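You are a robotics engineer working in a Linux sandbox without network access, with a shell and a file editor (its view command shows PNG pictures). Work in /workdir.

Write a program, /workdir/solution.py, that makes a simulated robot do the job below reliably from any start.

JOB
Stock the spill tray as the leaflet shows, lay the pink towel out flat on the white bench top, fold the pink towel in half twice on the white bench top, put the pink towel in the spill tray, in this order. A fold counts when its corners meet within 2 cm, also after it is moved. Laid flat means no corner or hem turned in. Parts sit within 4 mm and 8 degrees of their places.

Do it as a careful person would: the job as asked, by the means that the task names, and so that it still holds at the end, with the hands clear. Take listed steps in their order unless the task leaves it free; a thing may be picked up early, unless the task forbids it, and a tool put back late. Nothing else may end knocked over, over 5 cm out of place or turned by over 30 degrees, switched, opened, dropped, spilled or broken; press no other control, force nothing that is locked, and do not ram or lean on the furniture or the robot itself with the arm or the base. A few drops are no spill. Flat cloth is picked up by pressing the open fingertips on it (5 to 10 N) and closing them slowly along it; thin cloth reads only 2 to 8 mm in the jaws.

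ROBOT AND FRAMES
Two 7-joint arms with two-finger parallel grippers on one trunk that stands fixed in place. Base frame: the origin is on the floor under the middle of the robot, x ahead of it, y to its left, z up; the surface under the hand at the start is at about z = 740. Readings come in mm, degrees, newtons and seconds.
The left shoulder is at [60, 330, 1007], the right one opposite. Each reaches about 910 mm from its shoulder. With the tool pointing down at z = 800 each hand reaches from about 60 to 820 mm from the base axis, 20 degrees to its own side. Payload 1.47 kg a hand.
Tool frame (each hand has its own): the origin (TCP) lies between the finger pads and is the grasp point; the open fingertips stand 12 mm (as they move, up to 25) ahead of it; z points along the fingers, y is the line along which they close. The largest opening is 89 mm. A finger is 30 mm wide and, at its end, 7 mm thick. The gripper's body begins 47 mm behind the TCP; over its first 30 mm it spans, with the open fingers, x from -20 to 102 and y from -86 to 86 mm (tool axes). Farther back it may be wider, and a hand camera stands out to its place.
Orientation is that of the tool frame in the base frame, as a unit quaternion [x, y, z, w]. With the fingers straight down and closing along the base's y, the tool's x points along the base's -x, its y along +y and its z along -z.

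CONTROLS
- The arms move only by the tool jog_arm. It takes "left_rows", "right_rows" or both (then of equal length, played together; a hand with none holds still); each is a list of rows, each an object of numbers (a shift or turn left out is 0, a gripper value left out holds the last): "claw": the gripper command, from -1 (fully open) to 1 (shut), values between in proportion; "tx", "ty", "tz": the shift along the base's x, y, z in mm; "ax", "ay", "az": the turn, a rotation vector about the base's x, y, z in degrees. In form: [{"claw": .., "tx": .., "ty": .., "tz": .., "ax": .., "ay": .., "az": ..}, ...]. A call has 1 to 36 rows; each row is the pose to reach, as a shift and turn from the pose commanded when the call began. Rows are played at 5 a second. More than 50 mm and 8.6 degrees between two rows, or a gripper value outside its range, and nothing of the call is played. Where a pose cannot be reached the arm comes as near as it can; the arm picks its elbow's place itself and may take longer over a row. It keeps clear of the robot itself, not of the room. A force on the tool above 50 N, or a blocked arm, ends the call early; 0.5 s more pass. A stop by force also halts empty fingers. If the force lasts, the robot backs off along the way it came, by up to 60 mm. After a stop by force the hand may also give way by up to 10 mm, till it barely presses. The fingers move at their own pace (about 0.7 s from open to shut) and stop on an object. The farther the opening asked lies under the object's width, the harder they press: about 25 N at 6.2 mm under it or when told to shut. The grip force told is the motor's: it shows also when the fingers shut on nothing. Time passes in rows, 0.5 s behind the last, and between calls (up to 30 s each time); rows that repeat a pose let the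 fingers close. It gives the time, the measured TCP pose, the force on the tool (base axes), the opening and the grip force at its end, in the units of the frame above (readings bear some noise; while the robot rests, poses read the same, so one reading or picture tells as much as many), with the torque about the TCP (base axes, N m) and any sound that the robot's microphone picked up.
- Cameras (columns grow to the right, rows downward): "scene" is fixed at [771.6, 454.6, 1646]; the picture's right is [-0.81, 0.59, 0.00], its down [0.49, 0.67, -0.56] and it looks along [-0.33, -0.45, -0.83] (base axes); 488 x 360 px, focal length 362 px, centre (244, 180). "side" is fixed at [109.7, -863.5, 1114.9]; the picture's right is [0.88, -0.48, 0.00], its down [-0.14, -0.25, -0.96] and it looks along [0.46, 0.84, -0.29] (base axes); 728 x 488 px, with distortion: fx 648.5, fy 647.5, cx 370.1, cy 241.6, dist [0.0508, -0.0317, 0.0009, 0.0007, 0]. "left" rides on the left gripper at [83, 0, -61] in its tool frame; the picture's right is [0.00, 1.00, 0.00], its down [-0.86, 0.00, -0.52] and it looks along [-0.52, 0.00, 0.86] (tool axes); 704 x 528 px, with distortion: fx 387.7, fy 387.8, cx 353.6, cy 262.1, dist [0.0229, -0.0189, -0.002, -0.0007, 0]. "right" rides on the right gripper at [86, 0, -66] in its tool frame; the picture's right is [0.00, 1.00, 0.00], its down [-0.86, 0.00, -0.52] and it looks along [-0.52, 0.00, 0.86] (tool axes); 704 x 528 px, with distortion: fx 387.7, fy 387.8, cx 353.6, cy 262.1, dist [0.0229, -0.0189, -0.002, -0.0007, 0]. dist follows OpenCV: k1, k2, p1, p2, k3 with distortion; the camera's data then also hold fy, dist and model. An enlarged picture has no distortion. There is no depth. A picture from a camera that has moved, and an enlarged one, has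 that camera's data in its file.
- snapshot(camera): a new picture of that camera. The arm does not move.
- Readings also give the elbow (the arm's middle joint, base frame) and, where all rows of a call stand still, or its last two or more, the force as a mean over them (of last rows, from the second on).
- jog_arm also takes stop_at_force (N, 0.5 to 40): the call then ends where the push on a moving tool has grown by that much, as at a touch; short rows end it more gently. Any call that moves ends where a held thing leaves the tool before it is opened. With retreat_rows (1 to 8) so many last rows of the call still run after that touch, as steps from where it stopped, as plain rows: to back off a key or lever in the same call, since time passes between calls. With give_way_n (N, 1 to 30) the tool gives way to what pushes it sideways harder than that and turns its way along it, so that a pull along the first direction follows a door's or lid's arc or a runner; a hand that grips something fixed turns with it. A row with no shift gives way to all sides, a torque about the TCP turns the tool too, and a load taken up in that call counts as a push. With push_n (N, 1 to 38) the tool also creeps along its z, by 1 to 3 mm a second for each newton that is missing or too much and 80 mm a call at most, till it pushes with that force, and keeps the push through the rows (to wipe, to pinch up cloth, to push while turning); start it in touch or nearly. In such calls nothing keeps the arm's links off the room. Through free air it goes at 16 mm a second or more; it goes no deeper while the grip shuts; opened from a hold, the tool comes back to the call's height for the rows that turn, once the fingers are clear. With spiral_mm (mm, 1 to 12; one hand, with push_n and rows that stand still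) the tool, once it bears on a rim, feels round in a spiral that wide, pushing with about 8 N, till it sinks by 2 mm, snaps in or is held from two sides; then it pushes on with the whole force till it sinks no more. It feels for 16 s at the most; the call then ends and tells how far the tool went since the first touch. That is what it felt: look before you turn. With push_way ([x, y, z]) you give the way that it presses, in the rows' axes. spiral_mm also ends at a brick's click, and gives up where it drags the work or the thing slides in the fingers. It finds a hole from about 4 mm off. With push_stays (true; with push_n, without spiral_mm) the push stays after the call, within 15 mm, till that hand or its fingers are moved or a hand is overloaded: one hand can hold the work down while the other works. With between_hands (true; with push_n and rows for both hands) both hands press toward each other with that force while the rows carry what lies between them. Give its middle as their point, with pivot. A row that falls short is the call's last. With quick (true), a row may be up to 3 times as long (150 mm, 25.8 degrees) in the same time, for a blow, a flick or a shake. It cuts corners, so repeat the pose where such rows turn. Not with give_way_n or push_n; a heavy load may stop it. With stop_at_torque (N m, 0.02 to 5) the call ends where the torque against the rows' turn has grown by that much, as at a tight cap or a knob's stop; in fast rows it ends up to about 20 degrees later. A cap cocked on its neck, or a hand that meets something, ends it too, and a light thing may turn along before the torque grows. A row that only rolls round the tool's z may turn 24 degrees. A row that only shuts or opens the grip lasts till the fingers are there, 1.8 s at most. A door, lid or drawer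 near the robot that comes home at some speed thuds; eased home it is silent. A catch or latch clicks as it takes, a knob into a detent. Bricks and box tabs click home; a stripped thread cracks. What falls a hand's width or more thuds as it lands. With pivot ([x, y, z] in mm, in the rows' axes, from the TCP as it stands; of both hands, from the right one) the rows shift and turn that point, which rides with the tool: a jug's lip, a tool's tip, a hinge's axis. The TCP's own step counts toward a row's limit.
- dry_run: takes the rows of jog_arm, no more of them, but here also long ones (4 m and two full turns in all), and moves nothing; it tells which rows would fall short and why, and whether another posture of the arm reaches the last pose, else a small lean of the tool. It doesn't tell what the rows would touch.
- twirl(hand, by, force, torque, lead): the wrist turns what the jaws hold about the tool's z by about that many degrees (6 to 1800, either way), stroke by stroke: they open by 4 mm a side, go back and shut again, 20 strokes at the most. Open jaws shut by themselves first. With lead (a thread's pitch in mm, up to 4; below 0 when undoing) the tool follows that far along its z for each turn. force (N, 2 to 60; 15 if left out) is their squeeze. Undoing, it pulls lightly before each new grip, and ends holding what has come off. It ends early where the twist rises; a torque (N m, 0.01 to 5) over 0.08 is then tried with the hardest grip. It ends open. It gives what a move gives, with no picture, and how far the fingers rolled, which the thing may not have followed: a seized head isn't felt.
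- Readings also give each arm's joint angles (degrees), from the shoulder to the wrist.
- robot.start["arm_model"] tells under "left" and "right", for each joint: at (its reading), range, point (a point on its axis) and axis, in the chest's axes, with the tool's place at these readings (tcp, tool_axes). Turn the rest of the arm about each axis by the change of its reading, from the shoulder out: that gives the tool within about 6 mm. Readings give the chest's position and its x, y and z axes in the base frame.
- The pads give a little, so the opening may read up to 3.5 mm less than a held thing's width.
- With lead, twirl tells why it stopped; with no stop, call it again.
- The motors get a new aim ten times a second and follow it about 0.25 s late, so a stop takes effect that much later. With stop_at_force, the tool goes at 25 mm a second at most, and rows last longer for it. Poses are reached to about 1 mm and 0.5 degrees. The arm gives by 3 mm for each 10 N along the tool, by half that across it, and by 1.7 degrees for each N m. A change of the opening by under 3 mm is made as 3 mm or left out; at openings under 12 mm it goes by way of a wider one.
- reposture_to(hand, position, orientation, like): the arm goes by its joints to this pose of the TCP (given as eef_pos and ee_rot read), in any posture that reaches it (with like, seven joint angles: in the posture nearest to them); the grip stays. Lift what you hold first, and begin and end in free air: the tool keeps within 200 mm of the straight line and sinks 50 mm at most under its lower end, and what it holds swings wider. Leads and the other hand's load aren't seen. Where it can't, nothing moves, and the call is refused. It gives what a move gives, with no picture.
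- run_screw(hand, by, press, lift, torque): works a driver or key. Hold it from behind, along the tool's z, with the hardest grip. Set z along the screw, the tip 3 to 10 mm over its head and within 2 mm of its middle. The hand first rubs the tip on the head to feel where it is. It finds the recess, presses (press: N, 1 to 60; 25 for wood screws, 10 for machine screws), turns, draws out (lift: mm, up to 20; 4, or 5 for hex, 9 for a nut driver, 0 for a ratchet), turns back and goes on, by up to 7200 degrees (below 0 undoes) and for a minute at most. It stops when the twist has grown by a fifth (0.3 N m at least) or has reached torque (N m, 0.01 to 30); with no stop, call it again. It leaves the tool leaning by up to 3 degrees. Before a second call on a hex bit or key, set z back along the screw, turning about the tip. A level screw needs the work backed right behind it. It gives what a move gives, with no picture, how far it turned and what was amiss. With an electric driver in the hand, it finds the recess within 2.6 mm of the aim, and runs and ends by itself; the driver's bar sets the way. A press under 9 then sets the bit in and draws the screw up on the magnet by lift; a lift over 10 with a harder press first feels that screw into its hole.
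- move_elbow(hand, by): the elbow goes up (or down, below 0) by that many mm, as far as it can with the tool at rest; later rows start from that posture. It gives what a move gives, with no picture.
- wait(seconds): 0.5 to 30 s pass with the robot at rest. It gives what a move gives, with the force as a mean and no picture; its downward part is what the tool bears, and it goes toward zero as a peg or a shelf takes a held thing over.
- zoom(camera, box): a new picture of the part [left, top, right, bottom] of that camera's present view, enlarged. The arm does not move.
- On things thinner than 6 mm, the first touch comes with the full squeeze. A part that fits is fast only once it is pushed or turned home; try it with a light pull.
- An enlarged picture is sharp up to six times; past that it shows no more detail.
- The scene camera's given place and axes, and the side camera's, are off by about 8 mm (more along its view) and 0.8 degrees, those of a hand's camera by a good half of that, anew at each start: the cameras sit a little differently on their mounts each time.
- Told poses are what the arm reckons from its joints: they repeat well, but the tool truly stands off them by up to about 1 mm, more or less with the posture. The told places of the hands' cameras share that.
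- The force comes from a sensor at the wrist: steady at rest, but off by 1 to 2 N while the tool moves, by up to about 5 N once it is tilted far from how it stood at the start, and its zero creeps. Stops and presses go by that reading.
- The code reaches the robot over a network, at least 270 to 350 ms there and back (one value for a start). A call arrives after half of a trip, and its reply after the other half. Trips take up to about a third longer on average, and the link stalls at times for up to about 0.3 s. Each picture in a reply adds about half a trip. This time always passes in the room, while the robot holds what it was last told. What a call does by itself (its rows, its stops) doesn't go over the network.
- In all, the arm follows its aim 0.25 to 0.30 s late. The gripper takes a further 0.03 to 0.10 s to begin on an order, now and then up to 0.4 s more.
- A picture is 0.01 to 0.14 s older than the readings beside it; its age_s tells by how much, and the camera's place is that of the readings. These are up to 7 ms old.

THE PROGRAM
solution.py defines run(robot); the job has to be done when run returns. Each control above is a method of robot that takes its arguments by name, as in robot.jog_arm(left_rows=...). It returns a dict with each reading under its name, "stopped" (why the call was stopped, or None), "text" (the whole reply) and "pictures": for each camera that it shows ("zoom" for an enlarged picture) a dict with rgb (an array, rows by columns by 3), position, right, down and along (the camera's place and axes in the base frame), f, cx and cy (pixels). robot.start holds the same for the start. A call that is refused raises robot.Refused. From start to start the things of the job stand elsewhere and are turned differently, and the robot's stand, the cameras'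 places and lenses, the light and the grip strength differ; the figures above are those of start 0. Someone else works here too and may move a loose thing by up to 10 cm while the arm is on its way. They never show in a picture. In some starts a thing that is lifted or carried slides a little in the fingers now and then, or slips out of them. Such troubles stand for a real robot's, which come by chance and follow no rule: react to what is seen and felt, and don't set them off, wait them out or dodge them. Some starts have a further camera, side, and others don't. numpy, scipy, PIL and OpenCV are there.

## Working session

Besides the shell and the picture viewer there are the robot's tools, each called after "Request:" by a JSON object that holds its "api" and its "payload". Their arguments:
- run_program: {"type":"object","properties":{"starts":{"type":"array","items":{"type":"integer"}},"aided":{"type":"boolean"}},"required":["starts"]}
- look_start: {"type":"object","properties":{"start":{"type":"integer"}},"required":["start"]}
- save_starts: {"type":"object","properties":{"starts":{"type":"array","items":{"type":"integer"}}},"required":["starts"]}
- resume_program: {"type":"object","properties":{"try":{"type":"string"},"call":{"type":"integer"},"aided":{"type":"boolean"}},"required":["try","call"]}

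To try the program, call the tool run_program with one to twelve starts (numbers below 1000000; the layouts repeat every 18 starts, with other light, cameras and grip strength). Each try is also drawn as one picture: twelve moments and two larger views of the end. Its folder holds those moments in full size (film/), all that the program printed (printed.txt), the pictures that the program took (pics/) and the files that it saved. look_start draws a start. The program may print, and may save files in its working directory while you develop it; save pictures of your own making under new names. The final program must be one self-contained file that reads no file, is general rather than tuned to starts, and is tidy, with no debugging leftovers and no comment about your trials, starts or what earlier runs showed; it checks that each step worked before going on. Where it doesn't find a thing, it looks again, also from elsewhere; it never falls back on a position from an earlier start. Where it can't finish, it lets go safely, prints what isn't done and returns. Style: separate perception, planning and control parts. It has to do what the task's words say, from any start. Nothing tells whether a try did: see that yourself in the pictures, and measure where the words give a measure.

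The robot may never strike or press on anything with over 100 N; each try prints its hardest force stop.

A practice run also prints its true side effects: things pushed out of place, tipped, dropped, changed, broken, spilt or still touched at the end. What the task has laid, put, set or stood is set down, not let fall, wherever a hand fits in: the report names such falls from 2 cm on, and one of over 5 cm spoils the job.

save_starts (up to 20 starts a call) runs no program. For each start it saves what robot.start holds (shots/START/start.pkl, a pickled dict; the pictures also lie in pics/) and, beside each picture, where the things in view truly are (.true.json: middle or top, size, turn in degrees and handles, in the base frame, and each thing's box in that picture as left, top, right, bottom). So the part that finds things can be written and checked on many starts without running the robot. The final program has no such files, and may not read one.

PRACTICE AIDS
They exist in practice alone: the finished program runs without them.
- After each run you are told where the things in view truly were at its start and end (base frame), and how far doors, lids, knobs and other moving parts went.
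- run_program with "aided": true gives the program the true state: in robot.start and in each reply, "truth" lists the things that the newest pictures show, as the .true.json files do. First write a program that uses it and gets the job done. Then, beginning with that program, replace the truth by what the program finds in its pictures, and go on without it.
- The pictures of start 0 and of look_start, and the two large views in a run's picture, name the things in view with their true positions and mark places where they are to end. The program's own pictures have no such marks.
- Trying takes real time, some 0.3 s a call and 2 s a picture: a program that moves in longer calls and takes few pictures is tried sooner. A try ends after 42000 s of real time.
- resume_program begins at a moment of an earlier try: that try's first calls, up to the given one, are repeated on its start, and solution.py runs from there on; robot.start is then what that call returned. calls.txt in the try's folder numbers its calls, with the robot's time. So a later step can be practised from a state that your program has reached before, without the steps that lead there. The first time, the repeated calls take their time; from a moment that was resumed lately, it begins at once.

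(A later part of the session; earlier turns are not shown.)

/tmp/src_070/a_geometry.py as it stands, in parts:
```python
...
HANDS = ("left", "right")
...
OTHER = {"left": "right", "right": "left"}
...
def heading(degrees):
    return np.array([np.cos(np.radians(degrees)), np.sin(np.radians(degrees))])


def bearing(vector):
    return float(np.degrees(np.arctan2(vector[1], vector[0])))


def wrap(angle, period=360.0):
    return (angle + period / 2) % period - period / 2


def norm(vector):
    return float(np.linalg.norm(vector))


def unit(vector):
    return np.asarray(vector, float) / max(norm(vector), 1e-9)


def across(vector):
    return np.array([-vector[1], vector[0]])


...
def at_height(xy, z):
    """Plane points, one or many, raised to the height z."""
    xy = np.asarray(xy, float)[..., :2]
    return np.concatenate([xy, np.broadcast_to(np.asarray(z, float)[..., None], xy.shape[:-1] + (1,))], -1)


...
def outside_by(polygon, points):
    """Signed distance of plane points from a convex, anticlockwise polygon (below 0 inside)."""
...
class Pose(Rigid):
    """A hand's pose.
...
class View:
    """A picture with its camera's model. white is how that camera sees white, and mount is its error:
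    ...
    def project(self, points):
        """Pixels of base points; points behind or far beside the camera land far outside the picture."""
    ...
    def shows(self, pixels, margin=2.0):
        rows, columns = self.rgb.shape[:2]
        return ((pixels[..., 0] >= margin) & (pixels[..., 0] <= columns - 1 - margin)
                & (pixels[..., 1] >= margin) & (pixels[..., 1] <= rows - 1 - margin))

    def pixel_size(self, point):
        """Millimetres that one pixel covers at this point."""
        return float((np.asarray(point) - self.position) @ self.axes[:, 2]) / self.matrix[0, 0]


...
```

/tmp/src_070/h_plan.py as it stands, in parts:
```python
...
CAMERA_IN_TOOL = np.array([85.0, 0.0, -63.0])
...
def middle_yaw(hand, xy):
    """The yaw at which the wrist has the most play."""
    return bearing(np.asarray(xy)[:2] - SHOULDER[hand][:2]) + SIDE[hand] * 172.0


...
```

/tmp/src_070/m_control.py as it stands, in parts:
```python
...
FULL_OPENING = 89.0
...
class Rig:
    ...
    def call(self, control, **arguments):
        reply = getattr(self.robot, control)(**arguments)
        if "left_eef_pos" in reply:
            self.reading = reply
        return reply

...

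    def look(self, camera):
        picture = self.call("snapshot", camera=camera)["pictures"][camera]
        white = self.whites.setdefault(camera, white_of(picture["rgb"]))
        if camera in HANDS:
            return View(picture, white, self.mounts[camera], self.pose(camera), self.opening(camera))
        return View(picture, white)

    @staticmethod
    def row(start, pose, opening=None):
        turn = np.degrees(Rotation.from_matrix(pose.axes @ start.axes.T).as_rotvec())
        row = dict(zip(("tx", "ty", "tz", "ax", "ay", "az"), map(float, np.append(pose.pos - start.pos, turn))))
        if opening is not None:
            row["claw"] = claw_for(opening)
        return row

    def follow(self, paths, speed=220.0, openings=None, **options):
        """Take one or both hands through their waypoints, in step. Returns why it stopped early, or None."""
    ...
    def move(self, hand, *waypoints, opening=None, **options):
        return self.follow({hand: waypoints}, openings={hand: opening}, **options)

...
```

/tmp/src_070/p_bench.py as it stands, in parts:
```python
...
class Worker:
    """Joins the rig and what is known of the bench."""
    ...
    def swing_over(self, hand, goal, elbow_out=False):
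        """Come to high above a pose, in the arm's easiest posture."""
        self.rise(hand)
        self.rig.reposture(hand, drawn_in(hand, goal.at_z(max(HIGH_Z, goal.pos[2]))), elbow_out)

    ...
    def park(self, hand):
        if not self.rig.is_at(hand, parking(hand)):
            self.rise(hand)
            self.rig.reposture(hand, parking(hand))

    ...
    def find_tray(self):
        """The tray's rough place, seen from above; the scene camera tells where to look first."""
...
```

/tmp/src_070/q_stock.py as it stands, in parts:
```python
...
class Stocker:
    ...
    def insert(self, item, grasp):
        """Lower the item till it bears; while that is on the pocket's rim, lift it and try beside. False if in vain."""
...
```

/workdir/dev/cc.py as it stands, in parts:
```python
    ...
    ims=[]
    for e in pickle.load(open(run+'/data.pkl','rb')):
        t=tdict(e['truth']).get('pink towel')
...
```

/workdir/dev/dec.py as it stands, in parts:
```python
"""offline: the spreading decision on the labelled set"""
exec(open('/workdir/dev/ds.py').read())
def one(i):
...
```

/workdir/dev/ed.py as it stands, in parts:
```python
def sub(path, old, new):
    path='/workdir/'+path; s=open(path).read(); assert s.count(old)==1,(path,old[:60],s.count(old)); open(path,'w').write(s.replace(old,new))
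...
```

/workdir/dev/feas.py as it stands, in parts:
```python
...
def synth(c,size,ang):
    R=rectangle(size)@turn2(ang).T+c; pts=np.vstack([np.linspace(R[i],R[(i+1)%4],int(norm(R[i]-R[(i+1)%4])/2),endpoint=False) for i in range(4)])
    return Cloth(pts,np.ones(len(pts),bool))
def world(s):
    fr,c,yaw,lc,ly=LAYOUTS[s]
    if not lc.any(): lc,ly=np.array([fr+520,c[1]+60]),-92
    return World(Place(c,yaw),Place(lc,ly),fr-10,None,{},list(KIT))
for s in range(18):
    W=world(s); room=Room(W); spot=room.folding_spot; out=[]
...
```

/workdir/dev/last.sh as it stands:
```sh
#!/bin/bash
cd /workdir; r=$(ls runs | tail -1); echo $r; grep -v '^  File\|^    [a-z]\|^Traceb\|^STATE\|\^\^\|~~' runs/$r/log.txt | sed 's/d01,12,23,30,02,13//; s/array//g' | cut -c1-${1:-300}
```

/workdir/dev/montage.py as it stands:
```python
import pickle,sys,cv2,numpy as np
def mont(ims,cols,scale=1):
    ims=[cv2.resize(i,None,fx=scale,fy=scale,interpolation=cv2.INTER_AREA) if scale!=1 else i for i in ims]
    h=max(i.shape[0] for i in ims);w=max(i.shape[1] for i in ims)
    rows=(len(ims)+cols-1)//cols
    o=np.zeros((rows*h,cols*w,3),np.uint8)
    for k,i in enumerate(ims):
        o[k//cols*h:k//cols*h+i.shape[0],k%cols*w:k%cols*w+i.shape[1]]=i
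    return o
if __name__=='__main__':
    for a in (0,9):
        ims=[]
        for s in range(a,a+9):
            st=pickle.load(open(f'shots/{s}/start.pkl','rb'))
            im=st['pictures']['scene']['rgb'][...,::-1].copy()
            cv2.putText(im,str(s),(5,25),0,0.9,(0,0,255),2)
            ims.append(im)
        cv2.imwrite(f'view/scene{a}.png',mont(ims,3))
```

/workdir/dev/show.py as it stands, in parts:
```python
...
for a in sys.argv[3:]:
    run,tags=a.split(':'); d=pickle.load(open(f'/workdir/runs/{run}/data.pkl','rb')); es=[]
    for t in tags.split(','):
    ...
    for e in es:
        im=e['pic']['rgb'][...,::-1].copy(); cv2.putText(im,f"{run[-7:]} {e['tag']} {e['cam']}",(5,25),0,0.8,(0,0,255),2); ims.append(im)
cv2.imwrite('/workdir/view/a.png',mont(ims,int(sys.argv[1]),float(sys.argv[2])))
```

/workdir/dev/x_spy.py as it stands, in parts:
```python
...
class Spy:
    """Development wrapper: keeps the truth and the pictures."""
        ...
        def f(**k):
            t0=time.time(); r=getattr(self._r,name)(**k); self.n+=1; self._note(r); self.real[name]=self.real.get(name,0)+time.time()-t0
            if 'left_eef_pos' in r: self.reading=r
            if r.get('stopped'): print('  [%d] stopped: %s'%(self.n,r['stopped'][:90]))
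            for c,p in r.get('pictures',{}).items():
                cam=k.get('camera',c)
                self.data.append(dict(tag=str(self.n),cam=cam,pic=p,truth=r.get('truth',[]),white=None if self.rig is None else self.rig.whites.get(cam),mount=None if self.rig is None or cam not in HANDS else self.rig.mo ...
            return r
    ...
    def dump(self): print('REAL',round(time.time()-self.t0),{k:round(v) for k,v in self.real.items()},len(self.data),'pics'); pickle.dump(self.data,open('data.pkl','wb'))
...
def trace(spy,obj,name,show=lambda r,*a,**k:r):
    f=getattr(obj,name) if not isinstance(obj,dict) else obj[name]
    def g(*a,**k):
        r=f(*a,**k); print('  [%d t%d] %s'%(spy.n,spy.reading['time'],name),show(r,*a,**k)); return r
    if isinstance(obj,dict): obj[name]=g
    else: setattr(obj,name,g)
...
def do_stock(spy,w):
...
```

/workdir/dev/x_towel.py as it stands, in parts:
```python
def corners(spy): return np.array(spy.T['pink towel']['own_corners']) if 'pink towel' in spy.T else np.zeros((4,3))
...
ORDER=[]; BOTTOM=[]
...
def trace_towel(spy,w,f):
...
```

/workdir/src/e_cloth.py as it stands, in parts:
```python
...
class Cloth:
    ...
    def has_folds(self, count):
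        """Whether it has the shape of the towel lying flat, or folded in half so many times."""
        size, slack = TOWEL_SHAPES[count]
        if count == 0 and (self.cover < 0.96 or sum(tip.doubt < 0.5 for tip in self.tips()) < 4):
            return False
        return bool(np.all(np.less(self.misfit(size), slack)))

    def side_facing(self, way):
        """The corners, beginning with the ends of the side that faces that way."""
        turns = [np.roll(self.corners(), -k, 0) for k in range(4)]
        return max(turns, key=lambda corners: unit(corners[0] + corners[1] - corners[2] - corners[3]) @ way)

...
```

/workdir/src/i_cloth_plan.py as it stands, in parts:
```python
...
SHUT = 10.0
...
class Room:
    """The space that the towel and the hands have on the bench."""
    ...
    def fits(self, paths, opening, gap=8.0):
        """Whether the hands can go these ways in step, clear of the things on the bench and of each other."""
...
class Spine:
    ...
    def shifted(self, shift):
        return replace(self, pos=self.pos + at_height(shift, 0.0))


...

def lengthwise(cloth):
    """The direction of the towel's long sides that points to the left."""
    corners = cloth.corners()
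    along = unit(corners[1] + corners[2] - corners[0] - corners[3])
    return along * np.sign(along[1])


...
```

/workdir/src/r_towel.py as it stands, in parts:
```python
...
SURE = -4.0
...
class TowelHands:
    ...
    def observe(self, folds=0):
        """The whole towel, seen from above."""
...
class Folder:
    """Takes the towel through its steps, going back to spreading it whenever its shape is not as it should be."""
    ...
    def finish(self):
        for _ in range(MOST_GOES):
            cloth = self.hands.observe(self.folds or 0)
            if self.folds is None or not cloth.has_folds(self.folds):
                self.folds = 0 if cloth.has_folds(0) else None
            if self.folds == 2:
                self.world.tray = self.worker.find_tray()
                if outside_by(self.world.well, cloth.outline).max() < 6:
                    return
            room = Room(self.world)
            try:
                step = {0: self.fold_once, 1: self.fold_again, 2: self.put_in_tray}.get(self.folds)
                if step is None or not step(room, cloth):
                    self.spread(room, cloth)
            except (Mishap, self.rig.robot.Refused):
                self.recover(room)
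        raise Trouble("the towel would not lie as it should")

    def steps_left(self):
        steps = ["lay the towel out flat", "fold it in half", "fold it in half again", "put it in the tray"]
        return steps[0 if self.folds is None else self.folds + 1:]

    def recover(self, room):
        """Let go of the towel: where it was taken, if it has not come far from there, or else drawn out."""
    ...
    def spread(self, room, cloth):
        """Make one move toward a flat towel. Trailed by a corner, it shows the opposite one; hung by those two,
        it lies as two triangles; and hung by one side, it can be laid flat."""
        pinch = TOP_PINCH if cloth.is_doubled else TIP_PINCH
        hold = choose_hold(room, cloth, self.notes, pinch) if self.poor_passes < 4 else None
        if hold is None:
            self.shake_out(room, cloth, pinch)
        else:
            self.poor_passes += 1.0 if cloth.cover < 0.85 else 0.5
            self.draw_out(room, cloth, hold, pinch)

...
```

```bash
cd /workdir && dev/last.sh | grep -v "AIM\|has_folds\|let_go\|held"; cat > dev/zs.py <<'E'
"""zs.py cols scale runs: the zoom pictures"""
import sys,glob;sys.path.insert(0,'/workdir/dev')
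from montage import *
ims=[]
for run in sorted(r for p in sys.argv[3:] for r in glob.glob('/workdir/runs/'+p)):
    for e in pickle.load(open(run+'/data.pkl','rb')):
        if e['pic']['f']>700:
            im=e['pic']['rgb'][...,::-1].copy(); cv2.putText(im,f"{run[-7:]} {e['tag']} {e['cam']}",(5,25),0,0.8,(0,0,255),2); ims.append(im)
cv2.imwrite('/workdir/view/a.png',mont(ims,int(sys.argv[1]),float(sys.argv[2])))
E
python dev/zs.py 3 0.65 '072_*'
```

```text
072_start10
  [2 t761] observe f0 cover 1.02 mid [506 133] ang 0 sides [375 273 377 276] mis [3 9 1] dbt 0.0 | open 1.00 top 747 z[2, 4, 0, 0]  [373, 275, 376, 274, 463, 464]
  [10] take {'left': '3@140', 'right': '2@142'} {'l': ([1, 0], 4.4), 'r': ([0, -1], 6.4)}
  [19 t812] observe f1 cover 0.49 mid [432 184] ang 3 sides [375 124 374 137] mis [17 14  6] dbt 0.6 | open 0.50 top 765  REL [[-3, 6], [13, 2]]
  cannot view right 80 [393. 337. 910.] -45
  cannot view right 50 [320. 410. 867.] -45
  cannot view right 35 [300. 430. 848.] -45
  [38] take {'left': '2@127', 'right': '2@19'} {'l': ([-3, -1], 10.4), 'r': ([2, 0], 8.8)}
  [48 t876] observe f2 cover 0.26 mid [443 145] ang 0 sides [185 139 191 129] mis [13 11 11] dbt 1.4 | open 0.27 top 771  REL [[1, 14], [28, 7], [10, 10]] z[0, 4, 8, 19] max 28
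  cannot view right 35 [314. 299. 854.] -45
  [66] scoop {'r': (11.2, np.float64(4.8))}
  [77 t961] observe f2 cover 0.24 mid [ 569 -425] ang -63 sides [185 117 185 126] mis [25 11  3] dbt 1.9 | open 0.28 top 777  REL [[7, 8], [22, -3], [2, 4]] z[0, 5, 15, 19] max 22 well -16 [6. 4.]
DONE 84 open 0.28 top 777 z[4, 23, 19, 9]  [4, 21, 18, 10, 22, 6]
REAL 498 {'jog_arm': 435, 'snapshot': 17, 'reposture_to': 40, 'zoom': 6} 24 pics
```

View /workdir/view/a.png

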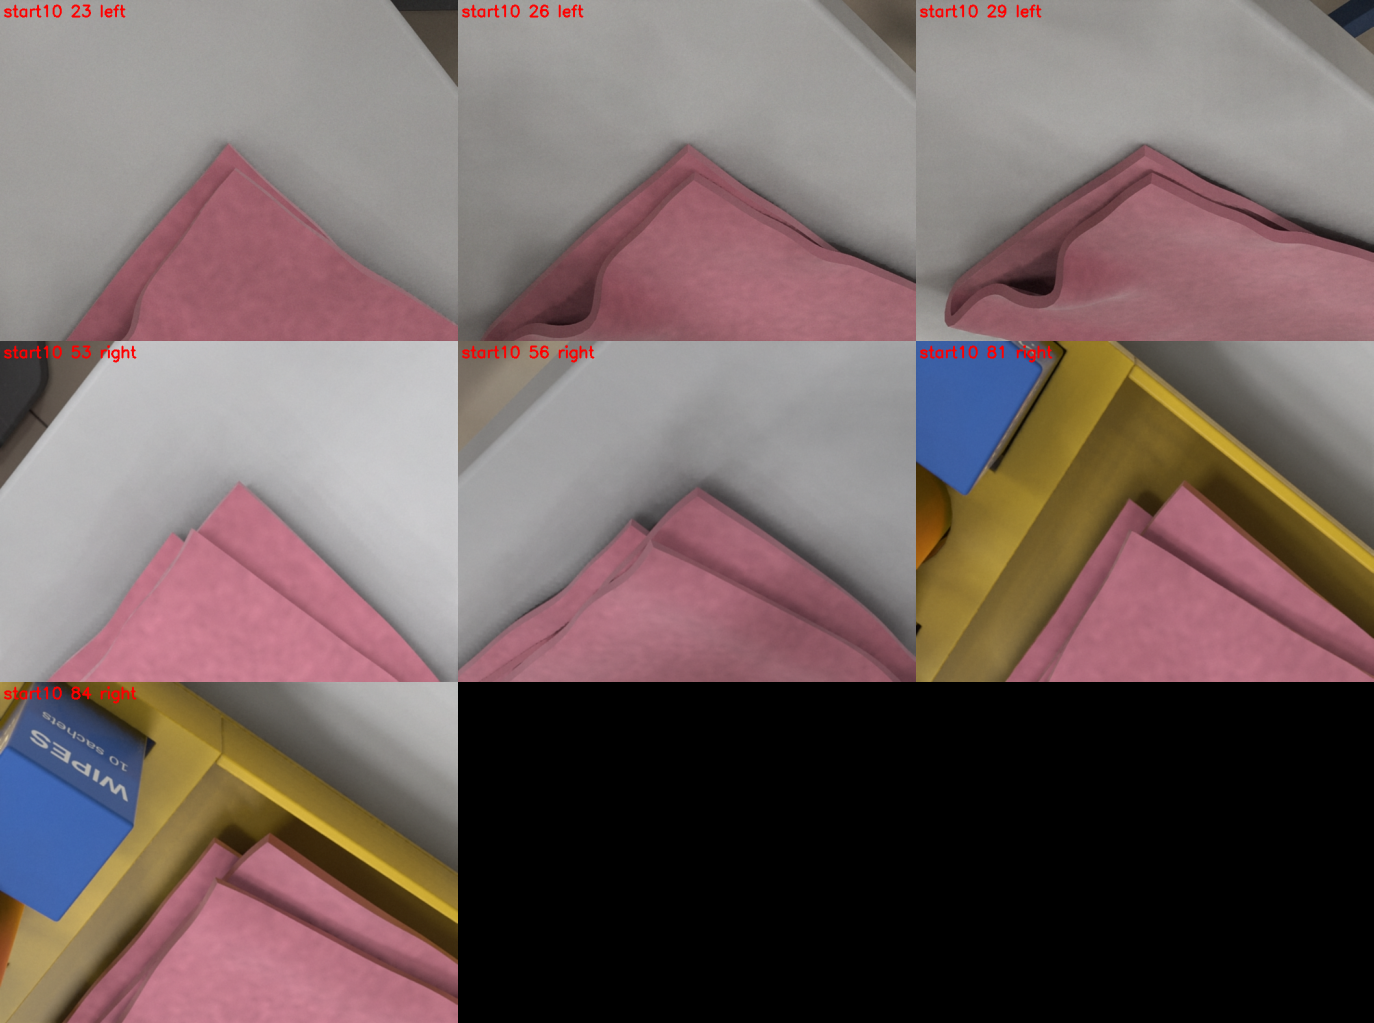

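```bash
cd /workdir && grep -h "observe f1\|follow_end\|held\|observe f2" runs/070_*/log.txt | cut -c1-220; cat dev/tc.py; python dev/tc.py 072_start10:30-48; python dev/tc.py 071_start10:30-48; grep -h "follow_end" runs/07[12]*/log.txt
```

```text
  [60 t133] as_held (array([0., 0., 0.]), 'true', (array([-0.3, -0.1,  0.6]), 0))
  [78 t167] as_held (array([ 0., -0.,  2.]), 'true', (array([0.1, 0.2, 1.3]), 0))
  [116 t242] as_held (array([-0., -0.,  4.]), 'true', (array([-1.8,  0. ,  4.6]), 0))
  [136 t283] as_held (array([-0., -0.,  2.]), 'true', (array([-1.4,  0.6,  0.5]), 0))
  [173 t355] as_held (array([0., 0., 0.]), 'true', (array([-1.2,  0.5,  0.1]), 0))
  [59 t115] as_held (array([0., 0., 0.]), 'true', (array([-0.3,  0.1,  0.1]), 0))
  [102 t201] as_held (array([0., 0., 0.]), 'true', (array([-0.8, -0.2,  1.7]), 0))
  [122 t242] as_held (array([-0., -0.,  2.]), 'true', (array([-0.6, -0.3,  0.6]), 0))
  [141 t279] as_held (array([-0.,  0.,  2.]), 'true', (array([-0.6, -0.4,  0.4]), 0))
  [161 t320] as_held (array([0., 0., 0.]), 'true', (array([-0.8, -0.9, -0.1]), 0))
  [164 t325] as_held (array([0., 0., 0.]), 'true', (array([-1.3, -0.6,  0.5]), 0))
  [200] stopped: stopped in row 11 (left hand): the held thing left the tool; the commanded pose is now the
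  [288 t631] observe f1 cover 0.49 mid [361 187] ang 0 sides [374 124 392 115] mis [26 14  4] dbt 4.0 | open 0.51 top 770  REL [[4, 22], [-11, 33]]
  [385] stopped: stopped in row 5 (right hand): the held thing left the tool; the commanded pose is now the
  [475 t1101] observe f1 cover 0.49 mid [364 185] ang -1 sides [369 129 392 119] mis [22 21  6] dbt 4.3 | open 0.51 top 761  REL [[18, 31], [-1, 21]]
  [59 t124] as_held (array([0., 0., 0.]), 'true', (array([ 0.1, -0.2, -0.2]), 0))
  [98 t208] as_held (array([0., 0., 0.]), 'true', (array([-0.1, -0.3, -1.2]), 1))
  [137 t292] as_held (array([-0.,  0.,  6.]), 'true', (array([-1.4, -0.5,  5.6]), 0))
  [158 t334] as_held (array([-0., -0.,  2.]), 'true', (array([-0.5, -0.8,  0.5]), 0))
  [178 t375] as_held (array([0., 0., 0.]), 'true', (array([ 0.4, -0.3, -0.1]), 0))
  [251] stopped: stopped in row 12 (right hand): the held thing left the tool; the commanded pose is now th
  [59 t123] as_held (array([0., 0., 0.]), 'true', (array([-1.5,  0.2,  0.2]), 0))
  [98 t204] as_held (array([0., 0., 0.]), 'true', (array([-1.2,  0.6, -0.2]), 0))
  [134 t280] as_held (array([ 0., -0.,  2.]), 'true', (array([-1.2, -0.2,  0.6]), 0))
  [169 t352] as_held (array([0., 0., 2.]), 'true', (array([-1.8,  0.7,  0.8]), 0))
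  [207 t429] as_held (array([0., 0., 0.]), 'true', (array([-0.6,  0.1, -0.5]), 0))
  [440] stopped: stopped in row 13 (left hand): the held thing left the tool; the commanded pose is now the
  [54] stopped: stopped in row 30 (right hand): the held thing left the tool; the commanded pose is now th
  [85 t164] as_held (array([0., 0., 0.]), 'true', (array([0.9, 0.4, 1.1]), 1))
  [102 t199] as_held (array([-0.1,  0.2, 44. ]), 'true', (array([-0.2,  0.7, 45.1]), 2))
  [105 t203] as_held (array([ 0.,  0., 46.]), 'true', (array([-1.1,  0.8, 45.8]), 0))
  [122 t232] as_held (array([0., 0., 0.]), 'true', (array([-0. ,  0.9, -0.8]), 0))
  [160 t308] as_held (array([ 0., -0.,  2.]), 'true', (array([-0. ,  0.8, -0.8]), 0))
  [198 t381] as_held (array([0., 0., 0.]), 'true', (array([-0.6,  0.6, -0.3]), 1))
  [291 t617] observe f1 cover 0.50 mid [352 198] ang -3 sides [379 116 401  99] mis [42 26  0] dbt 4.4 | open 0.51 top 777  REL [[18, 31], [-24, 32]]
  [432 t991] observe f1 cover 0.50 mid [346 192] ang 3 sides [379 130 369 137] mis [11 13  5] dbt 1.8 | open 0.51 top 760  REL [[-1, 4], [10, 3]]
  [442 t1018] follow_end ([-14.0, -140.0], [[15, 15], [18, 25]])
   held [[15, 14], [18, 23], [-26, 23], [-30, 23]] laid [[16, 15], [19, 25], [15, 32], [-1, 31]]
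  [455 t1040] observe f2 cover 0.26 mid [327 143] ang 5 sides [180 139 176 141] mis [16  8  2] dbt 6.3 | open 0.27 top 771  REL [[3, 11], [-1, 17], [-17, 17]] z[0, 6, 19, 24] max 24
   held [[-199, -52], [-202, -55], [-188, -59], [-169, -64]] laid [[-199, -52], [-202, -55], [-188, -59], [-169, -64]]
  [480 t1108] observe f2 cover 0.23 mid [ 453 -234] ang -77 sides [176 125 197 118] mis [24  7  3] dbt 6.3 | open 0.27 top 778  REL [[3, 2], [-11, 7], [-30, 12]] z[0, 9, 15, 22] max 34 well -8 [-11.   7.]
  [58 t113] as_held (array([0., 0., 0.]), 'true', (array([-0.1, -0.4, -0.2]), 0))
  [99 t194] as_held (array([0., 0., 0.]), 'true', (array([-0.8,  0.3,  0.7]), 0))
  [116 t227] as_held (array([0., 0., 0.]), 'true', (array([-0.6, -0.4,  0.3]), 0))
  [154 t303] as_held (array([-0., -0.,  2.]), 'true', (array([-1.1, -0.3, -0. ]), 0))
  [192 t376] as_held (array([0., 0., 0.]), 'true', (array([0.3, 0.2, 0.4]), 0))
  [211] stopped: stopped in row 10 (left hand): the held thing left the tool; the commanded pose is now the
  [467 t1038] observe f1 cover 0.51 mid [352 235] ang -1 sides [372 131 374 136] mis [10 10 11] dbt 5.8 | open 0.51 top 758  REL [[5, 13], [-5, 15]]
  [477 t1063] follow_end ([-22.0, -138.0], [[7, 23], [20, 19]])
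   held [[7, 23], [20, 19], [-22, 24], [-36, -1]] laid [[8, 22], [20, 16], [21, 10], [2, -1]]
  [490 t1086] observe f2 cover 0.25 mid [342 187] ang -3 sides [169 135 191 134] mis [23  8  3] dbt 3.6 | open 0.26 top 771  REL [[12, -6], [13, -11], [-6, -22]] z[0, 4, 15, 28] max 24
   held [[-190, -78], [-202, -76], [-191, -66], [-174, -63]] laid [[-190, -78], [-202, -76], [-191, -66], [-174, -63]]
  [58 t121] as_held (array([0., 0., 0.]), 'true', (array([-0.5, -0. ,  0.2]), 0))
  [97 t199] as_held (array([0., 0., 0.]), 'true', (array([-0.2,  0.8, -0.2]), 0))
  [136 t281] as_held (array([0., 0., 0.]), 'true', (array([-0.7,  0.8,  0.4]), 1))
  [153 t315] as_held (array([0., 0., 2.]), 'true', (array([-0.8,  0.4,  1. ]), 0))
  [190 t392] as_held (array([0., 0., 0.]), 'true', (array([-1.2,  1.3,  0.2]), 0))
  [193 t398] as_held (array([0., 0., 0.]), 'true', (array([-0.5,  0.6,  0.1]), 0))
  [196 t401] as_held (array([0., 0., 0.]), 'true', (array([-0.4,  1. ,  0.3]), 1))
  [199 t405] as_held (array([0., 0., 0.]), 'true', (array([-1.1,  0.7,  0.1]), 0))
  [202 t408] as_held (array([0., 0., 0.]), 'true', (array([-1.1,  0.4,  0.4]), 0))
  [205 t412] as_held (array([0., 0., 0.]), 'true', (array([-1.2,  0.5, -0.7]), 0))
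  [263 t552] observe f1 cover 0.50 mid [375 198] ang 0 sides [385 130 371 126] mis [15 17  1] dbt 3.8 | open 0.52 top 758  REL [[2, 14], [-12, 12]]
  [441] stopped: stopped in row 12 (right hand): the held thing left the tool; the commanded pose is now th
  [479] stopped: stopped in row 12 (left hand): the held thing left the tool; the commanded pose is now the
  [41 t78] as_held (array([0., 0., 0.]), 'true', (array([ 0.4,  0.2, -1.2]), 0))
  [79 t152] as_held (array([0., 0., 0.]), 'true', (array([ 2.1, -0.1, -0.3]), 0))
  [117 t227] as_held (array([0., 0., 0.]), 'true', (array([ 0.4,  0.4, -0.5]), 0))
  [155 t299] as_held (array([0., 0., 0.]), 'true', (array([-0.2,  1. , -0.3]), 1))
  [191 t365] as_held (array([0., 0., 0.]), 'true', (array([1.1, 0.9, 0.4]), 0))
  [266 t543] observe f1 cover 0.50 mid [377 242] ang 0 sides [370 135 372 138] mis [ 9 11 11] dbt 2.7 | open 0.51 top 758  REL [[11, 14], [6, 14]]
  [276 t568] follow_end ([-3.0, -146.0], [[14, 17], [26, 22]])
   held [[14, 17], [26, 22], [-20, 18], [-28, 9]] laid [[20, 0], [33, 2], [33, -10], [21, -19]]
  [289 t591] observe f2 cover 0.25 mid [387 196] ang -8 sides [175 143 179 140] mis [17  8  8] dbt 3.8 | open 0.27 top 771  REL [[13, 2], [13, -10], [1, -19]] z[0, 5, 11, 28] max 24
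   held [[-187, -72], [-202, -63], [-186, -61], [-178, -56]] laid [[-187, -72], [-203, -62], [-186, -61], [-178, -56]]
  [315 t663] observe f2 cover 0.23 mid [ 503 -303] ang -74 sides [176 121 191 127] mis [21  8  2] dbt 2.5 | open 0.27 top 775  REL [[16, -10], [-1, -11], [-10, -16]] z[0, 6, 12, 27] max 26 well -12 [10. -3.]
  [58 t117] as_held (array([0., 0., 0.]), 'true', (array([0.6, 0.1, 0.6]), 1))
  [94 t192] as_held (array([0., 0., 0.]), 'true', (array([-0.1, -0. ,  0.9]), 0))
  [130 t267] as_held (array([0., 0., 0.]), 'true', (array([-1.1,  0.1, -0.1]), 1))
  [166 t337] as_held (array([0., 0., 0.]), 'true', (array([ 0.3, -0.1, -0.8]), 0))
  [202 t411] as_held (array([0., 0., 0.]), 'true', (array([0.2, 0.2, 0.4]), 0))
  [217] stopped: stopped in row 11 (left hand): the held thing left the tool; the commanded pose is now the
  [276] stopped: stopped in row 11 (left hand): the held thing left the tool; the commanded pose is now the
  [43 t83] as_held (array([0., 0., 0.]), 'true', (array([-0.3,  0.1, -0.6]), 1))
  [80 t156] as_held (array([ 0., -0., 10.]), 'true', (array([-0.8, -0.4, -0.1]), 0))
  [116 t227] as_held (array([0., 0., 0.]), 'true', (array([ 0. , -0.7, -0.8]), 0))
  [133 t263] as_held (array([0., 0., 8.]), 'true', (array([-0.6,  0.1, -0.1]), 1))
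  [152 t300] as_held (array([0., 0., 0.]), 'true', (array([-0.6, -0. ,  0.7]), 1))
  [319 t696] observe f1 cover 0.49 mid [362 188] ang -2 sides [376 123 393 108] mis [33 21  8] dbt 3.6 | open 0.51 top 762  REL [[9, 22], [-11, 27]]
  [57 t113] as_held (array([0., 0., 0.]), 'true', (array([ 0.2, -0.3, -1. ]), 1))
  [76 t149] as_held (array([0., 0., 0.]), 'true', (array([-0.6, -0.3,  0. ]), 0))
  [115 t222] as_held (array([0., 0., 0.]), 'true', (array([-0.2, -0.2,  0.6]), 1))
  [147 t281] as_held (array([0., 0., 0.]), 'true', (array([-0.2,  0.1, -0.2]), 0))
  [166 t311] as_held (array([0., 0., 0.]), 'true', (array([ 0.8, -0.5, -0.8]), 1))
  [202] stopped: stopped in row 13 (left hand): the held thing left the tool; the commanded pose is now the
  [237] stopped: stopped in row 12 (right hand): the held thing left the tool; the commanded pose is now th
  [485 t1101] observe f1 cover 0.51 mid [425 189] ang -2 sides [373 126 378 137] mis [15 14 11] dbt 3.2 | open 0.51 top 759  REL [[11, 16], [-14, 17]]
  [495 t1132] follow_end ([-23.0, -142.0], [[3, 34], [21, 21]])
   held [[3, 34], [21, 21], [-20, 16], [-28, 10]] laid [[7, 24], [24, 11], [15, -1], [10, -4]]
  [56 t115] as_held (array([0., 0., 0.]), 'true', (array([-0.5, -0.1, -0.2]), 1))
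  [92 t190] as_held (array([0., 0., 0.]), 'true', (array([ 0.7, -0.4, -0.6]), 0))
  [113 t232] as_held (array([0., 0., 0.]), 'true', (array([0.3, 0.3, 0.3]), 0))
  [151 t310] as_held (array([0., 0., 0.]), 'true', (array([-0.5,  0. , -0.1]), 1))
  [189 t388] as_held (array([ 0., -0.,  2.]), 'true', (array([0.8, 0.4, 1.3]), 1))
  [249 t531] observe f1 cover 0.51 mid [424 187] ang -3 sides [372 136 375 140] mis [ 7  9 10] dbt 2.1 | open 0.51 top 758  REL [[12, 11], [3, 8]]
  [259 t556] follow_end ([-18.0, -151.0], [[11, 19], [19, 23]])
   held [[10, 20], [19, 23], [-22, 14], [-28, 7]] laid [[11, 44], [19, 49], [18, 46], [8, 40]]
  [272 t580] observe f2 cover 0.25 mid [400 142] ang 5 sides [188 138 176 130] mis [16  6  0] dbt 2.3 | open 0.26 top 775  REL [[8, 5], [7, 1], [-4, -4]] z[0, 7, 16, 28] max 14
   held [[-189, -73], [-198, -73], [-193, -62], [-176, -60]] laid [[-189, -73], [-198, -73], [-193, -62], [-177, -61]]
  [297 t651] observe f2 cover 0.23 mid [ 526 -532] ang 64 sides [187 120 184 127] mis [22  6  5] dbt 3.7 | open 0.27 top 775  REL [[9, 0], [5, -11], [-12, -13]] z[0, 7, 17, 27] max 24 well -12 [-12.  -2.]
import pickle,sys,numpy as np
for a in sys.argv[1:]:
    run,r=a.split(':'); lo,hi=map(int,r.split('-')); print(run)
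    for e in pickle.load(open(f'runs/{run}/data.pkl','rb')):
        t=[t for t in e['truth'] if t['name']=='pink towel']
        if t and lo<=int(e['tag'])<=hi: print(' ',e['tag'],e['cam'],np.array(t[0]['own_corners']).astype(int).tolist(),t[0]['centre'])
072_start10
  34 left [[374, 368, 743], [379, -8, 743], [382, -2, 749], [361, 370, 749]] [434.0, 182.0, 747.0]
  35 right [[374, 368, 743], [379, -8, 743], [382, -2, 749], [361, 370, 749]] [434.0, 182.0, 747.0]
  40 right [[376, 218, 743], [379, 51, 905], [379, 52, 911], [362, 219, 748]] [440.0, 101.0, 800.0]
  48 left [[381, 218, 743], [370, 227, 762], [372, 245, 751], [367, 218, 747]] [443.0, 143.0, 752.0]
071_start10
  34 left [[371, 369, 743], [377, -7, 743], [378, 0, 749], [365, 372, 750]] [434.0, 183.0, 746.0]
  35 right [[371, 369, 743], [377, -7, 743], [378, 0, 749], [365, 372, 750]] [434.0, 183.0, 746.0]
  40 right [[358, 224, 743], [375, 52, 904], [374, 54, 913], [352, 226, 750]] [429.0, 98.0, 794.0]
  48 left [[358, 224, 743], [348, 220, 766], [353, 234, 761], [352, 227, 748]] [422.0, 141.0, 753.0]
```

```bash
cd /workdir && grep -n "def tray_parts" -A12 src/b_things.py; grep -n "WELL_\|TRAY_SIZE =" src/b_things.py | head -5; cat > /tmp/e.py <<'E'
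exec(open('/workdir/dev/ed.py').read())
p='src/i_cloth_plan.py'
sub(p,'''def lengthwise(cloth):''','''def peering(room, point, outward, elevation):
    """A hand and its pose for looking at a corner from outside and above, or None."""
    for distance, steeper, hand in itertools.product((250, 310), (0, 10, 20), HANDS[::1 if point[1] > -60 else -1]):
        level, up = distance * heading(elevation + steeper)
        eye, easy = point + at_height(level * outward, up), middle_yaw(hand, point)
        pose = Pose(eye, easy + np.clip(wrap(bearing(-outward) - easy), -138, 138))
        pose = replace(pose, pos=eye - pose.axes @ CAMERA_IN_TOOL)
        if room.fits({hand: [pose]}, FULL_OPENING, gap=20.0):
            return hand, pose
    return None


def lengthwise(cloth):''')
p='src/m_control.py'
sub(p,'''    @staticmethod
    def row(''','''    def look_closely(self, hand, point, half):
        """An enlarged picture of what lies within so far of a point, or None if that is out of view."""
        view = self.look(hand)
        pixel, reach = view.project(point), half / view.pixel_size(point)
        if not view.shows(pixel, reach / 2):
            return None
        box = np.clip(np.append(pixel - reach, pixel + reach), 0, view.rgb.shape[1::-1] * 2)
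        picture = self.call("zoom", camera=hand, box=[int(edge) for edge in box])["pictures"]["zoom"]
        return View(picture, view.white, view.mount, view.hand_pose, view.opening)

    @staticmethod
    def row(''')
p='src/r_towel.py'
sub(p,'if self.poor_passes < 4 else None','if self.poor_passes < 4 and cloth.cover > 0.29 else None')
sub(p,'''            if self.folds is None or not cloth.has_folds(self.folds):''','''            if self.folds:
                self.notes = [(corner, SURE) for corner in self.loose_corners(cloth)]
            if self.folds is None or not cloth.has_folds(self.folds):''')
sub(p,'''    def steps_left(self):''','''    def loose_corners(self, cloth):
        """Where the folded towel's own corners lie on each other."""
        return cloth.side_facing(-self.fold_faces)[self.folds - 1:2]

    def steps_left(self):''')
E
python /tmp/e.py; cat > dev/x_loop.py <<'E'
def record(spy,w,f,cloth,kind,elevs):
    for xy in f.loose_corners(cloth):
        way=-f.fold_faces; out=unit(way+across(way)*np.sign((xy-cloth.middle)@across(way))); p=at_height(xy-8*out,742+5*f.folds)
        for el in elevs:
            pl=peering(Room(w.world),p,out,el)
            if pl is None: print('  cannot peer',el); continue
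            hand,pose=pl; w.park(OTHER[hand])
            if norm(w.rig.pose(hand).pos-pose.pos)>150: w.swing_over(hand,pose)
            w.rig.move(hand,pose,opening=89); v=w.rig.look_closely(hand,p,55)
            if v is None: print('  out of view',el)
            else: spy.data[-1].update(kind=kind,el=el,xy=xy,out=out,way=way,order=list(ORDER),outline=cloth.outline,cycle=PAR['n'])
PAR={'n':0}
def cycle(spy,w,f,vary,seconds):
    H=f.hands; G=f.finish.__func__.__globals__; rng=np.random.default_rng(int(abs(w.world.tray.xy[0])*1000))
    def local(sp):
        c=corners(spy)[ORDER]; A=np.array([sp.way,across(sp.way)]).T; return ((c[:,:2]-sp.pos[:2])@A).round().astype(int).tolist()
    trace(spy,H,'follow_end',lambda r,cloth,sp:(r.round().tolist(),local(sp.shifted(r))[:2]))
    while time.time()-spy.t0<seconds:
        cloth=H.observe(f.folds or 0)
        if f.folds: f.notes=[(c,SURE) for c in f.loose_corners(cloth)]
        was=f.folds
        if was==1 and cloth.is_doubled: record(spy,w,f,cloth,'strip',(42,))
        if f.folds is None or not cloth.has_folds(f.folds): f.folds=0 if cloth.has_folds(0) else None
        if was and not f.folds: print('  REJECTED',was)
        if f.folds==2:
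            w.world.tray=w.find_tray(); intray=outside_by(w.world.well,cloth.middle)[0]<0
            record(spy,w,f,cloth,'tray' if intray else 'bench',(62,) if intray else (42,65))
            if intray: f.folds=None
        if f.folds==0: PAR['n']+=1; print('PAR',PAR['n'],vary(G,rng))
        room=Room(w.world)
        try:
            step={0:f.fold_once,1:f.fold_again,2:f.put_in_tray}.get(f.folds)
            if step is None or not step(room,cloth):
                if step: print('  NO PLAN',f.folds)
                f.folds=None; f.spread(room,cloth)
        except (Mishap,spy.Refused) as e: print('  MISHAP',e); f.recover(room)
def run(robot):
    import sys; sys.stdout=open('log.txt','w',buffering=1)
    spy=Spy(robot); w=Worker(spy); spy.rig=w.rig
    try:
        do_stock(spy,w); print('TOWEL from',spy.n); spy.data=[]; f=Folder(w); trace_towel(spy,w,f); cycle(spy,w,f,vary,SECONDS)
    except Exception: traceback.print_exc(file=sys.stdout)
    spy.dump()
E
cat > dev/x_var.py <<'E'
SECONDS=3000
def vary(G,rng):
    G['ASKEW']=a=float(rng.choice([0,5,10])); high=int(rng.integers(2)); lean=int(rng.choice([38,48]))
    G['TAKE_UP']=((-12,40,12,SHUT),(10,110,10,SHUT),(45,150,10,SHUT),(-60,168,0,SHUT)) if not high else ((-12,40,12,SHUT),(-10,130,10,SHUT),(-120,290,0,SHUT),(-50,225,0,SHUT),(10,170,5,SHUT),(-60,168,0,SHUT))
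    G['SCOOP']=((15,60,lean,62),(15,5.3+(lean-38)*0.09,lean,62),(-14,5.3+(lean-38)*0.09,lean,62))
    G['CLAMP']=tuple((-14,5.8+(lean-38)*0.09,lean,o) for o in np.arange(58.0,SHUT-1,-4))
    return dict(askew=a,high=high,lean=lean)
E
sed -i 's/np.ones(len(pts),bool))/np.ones(len(pts),bool),None)/' dev/feas.py; dev/build.sh dev/x_spy.py dev/x_towel.py dev/x_var.py dev/x_loop.py; sed 's/^for s in range(18)/SCOOP=tuple((a,b+0.9,48,d) for a,b,c,d in SCOOP)\nfor s in range(18)/' dev/feas.py > /tmp/f.py; python /tmp/f.py; python - <<'E'
import pickle
d=pickle.load(open('/workdir/runs/072_start10/data.pkl','rb'))
for e in d[-2:]: print({k:(v if k!='rgb' else v.shape) for k,v in e['pic'].items()})
E
df -h /workdir | tail -1; du -sh runs
```

```text
119:def tray_parts(tray):
120-    """The tray's rack and walls as convex solids."""
121-    width, depth = TRAY_SIZE
122-    rack = depth / 2 - WELL_CENTRE[1] - WELL_SIZE[1] / 2
123-    sides = [rectangle((width, rack), (0, (depth - rack) / 2)), rectangle((width, 5), (0, 2.5 - depth / 2)),
124-             rectangle((5, depth), (width / 2 - 2.5, 0)), rectangle((5, depth), (2.5 - width / 2, 0))]
125-    return [tray.to_base(prism(side, BENCH_Z, TRAY_TOP)) for side in sides]
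126-
127-
128-def fingertip_lead(opening):
129-    """How far the fingertips stand ahead of the TCP; they advance as the fingers close."""
130-    return float(np.interp(opening, [0, 20, 40, 60, 75, 89], [25, 24.7, 23, 19.8, 16.3, 12]))
131-
59:TRAY_SIZE = (250.0, 270.0)
64:WELL_CENTRE = (0.0, -34.5)
65:WELL_SIZE = (240.0, 191.0)
122:    rack = depth / 2 - WELL_CENTRE[1] - WELL_SIZE[1] / 2
2719 solution.py
0 268.0 [458. 200.] ['FT', 'FT', 'FT', 'FT', 'FT'] True
1 268.0 [458. 246.] ['FT', 'FT', 'FT', 'FT', 'FT'] True
2 218.0 [435. 265.] ['FT', 'FT', '-T', 'FT', 'FT'] True
3 218.0 [435. 188.] ['FT', 'FT', 'FT', 'FT', 'FT'] True
4 218.0 [435. 236.] ['FT', 'FT', 'FT', 'FT', 'FT'] True
5 318.0 [508. 188.] ['FT', 'FT', 'FT', 'FT', 'FT'] True
6 218.0 [435. 217.] ['FT', 'FT', 'FT', 'FT', 'FT'] True
7 318.0 [508. 188.] ['FT', 'FT', 'FT', 'FT', 'FT'] True
8 318.0 [508. 188.] ['FT', 'FT', 'FT', 'FT', 'FT'] True
9 318.0 [508. 188.] ['FT', 'FT', 'FT', 'FT', 'FT'] True
10 318.0 [508. 188.] ['FT', 'FT', 'FT', 'FT', 'FT'] True
11 218.0 [435. 188.] ['FT', 'FT', 'FT', 'FT', 'FT'] True
12 218.0 [435. 188.] ['FT', 'FT', 'FT', 'FT', 'FT'] True
13 218.0 [435. 188.] ['FT', 'FT', 'FT', 'FT', 'FT'] True
14 268.0 [458. 224.] ['FT', 'FT', 'FT', 'FT', 'FT'] True
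15 318.0 [508. 188.] ['FT', 'FT', 'FT', 'FT', 'FT'] True
16 218.0 [435. 196.] ['FT', 'FT', 'FT', 'FT', 'FT'] True
17 218.0 [435. 234.] ['FT', 'FT', 'FT', 'FT', 'FT'] True
{'position': array([ 691. , -196.3, 1020.4]), 'right': array([ 0.8837, -0.4681, -0.    ]), 'down': array([-0.4013, -0.7577,  0.5145]), 'along': array([-0.2409, -0.4547, -0.8575]), 'f': 387.7, 'cx': 353.6, 'cy': 262.1, 'fy': 387.8, 'dist': array([ 0.0229, -0.0189, -0.002 , -0.0007,  0.    ]), 'model': 'radial', 'age_s': 0.027, 'rgb': (528, 704, 3)}
{'position': array([ 691.1, -196. , 1020.6]), 'right': array([ 8.836e-01, -4.682e-01,  2.000e-04]), 'down': array([-0.4016, -0.7578,  0.5142]), 'along': array([-0.2407, -0.4545, -0.8576]), 'f': 1497.4, 'cx': 336.8, 'cy': 281.7, 'age_s': 0.028, 'rgb': (525, 704, 3)}
/dev/vda        252G  3.5G   78G   5% /
1.9G	runs
```

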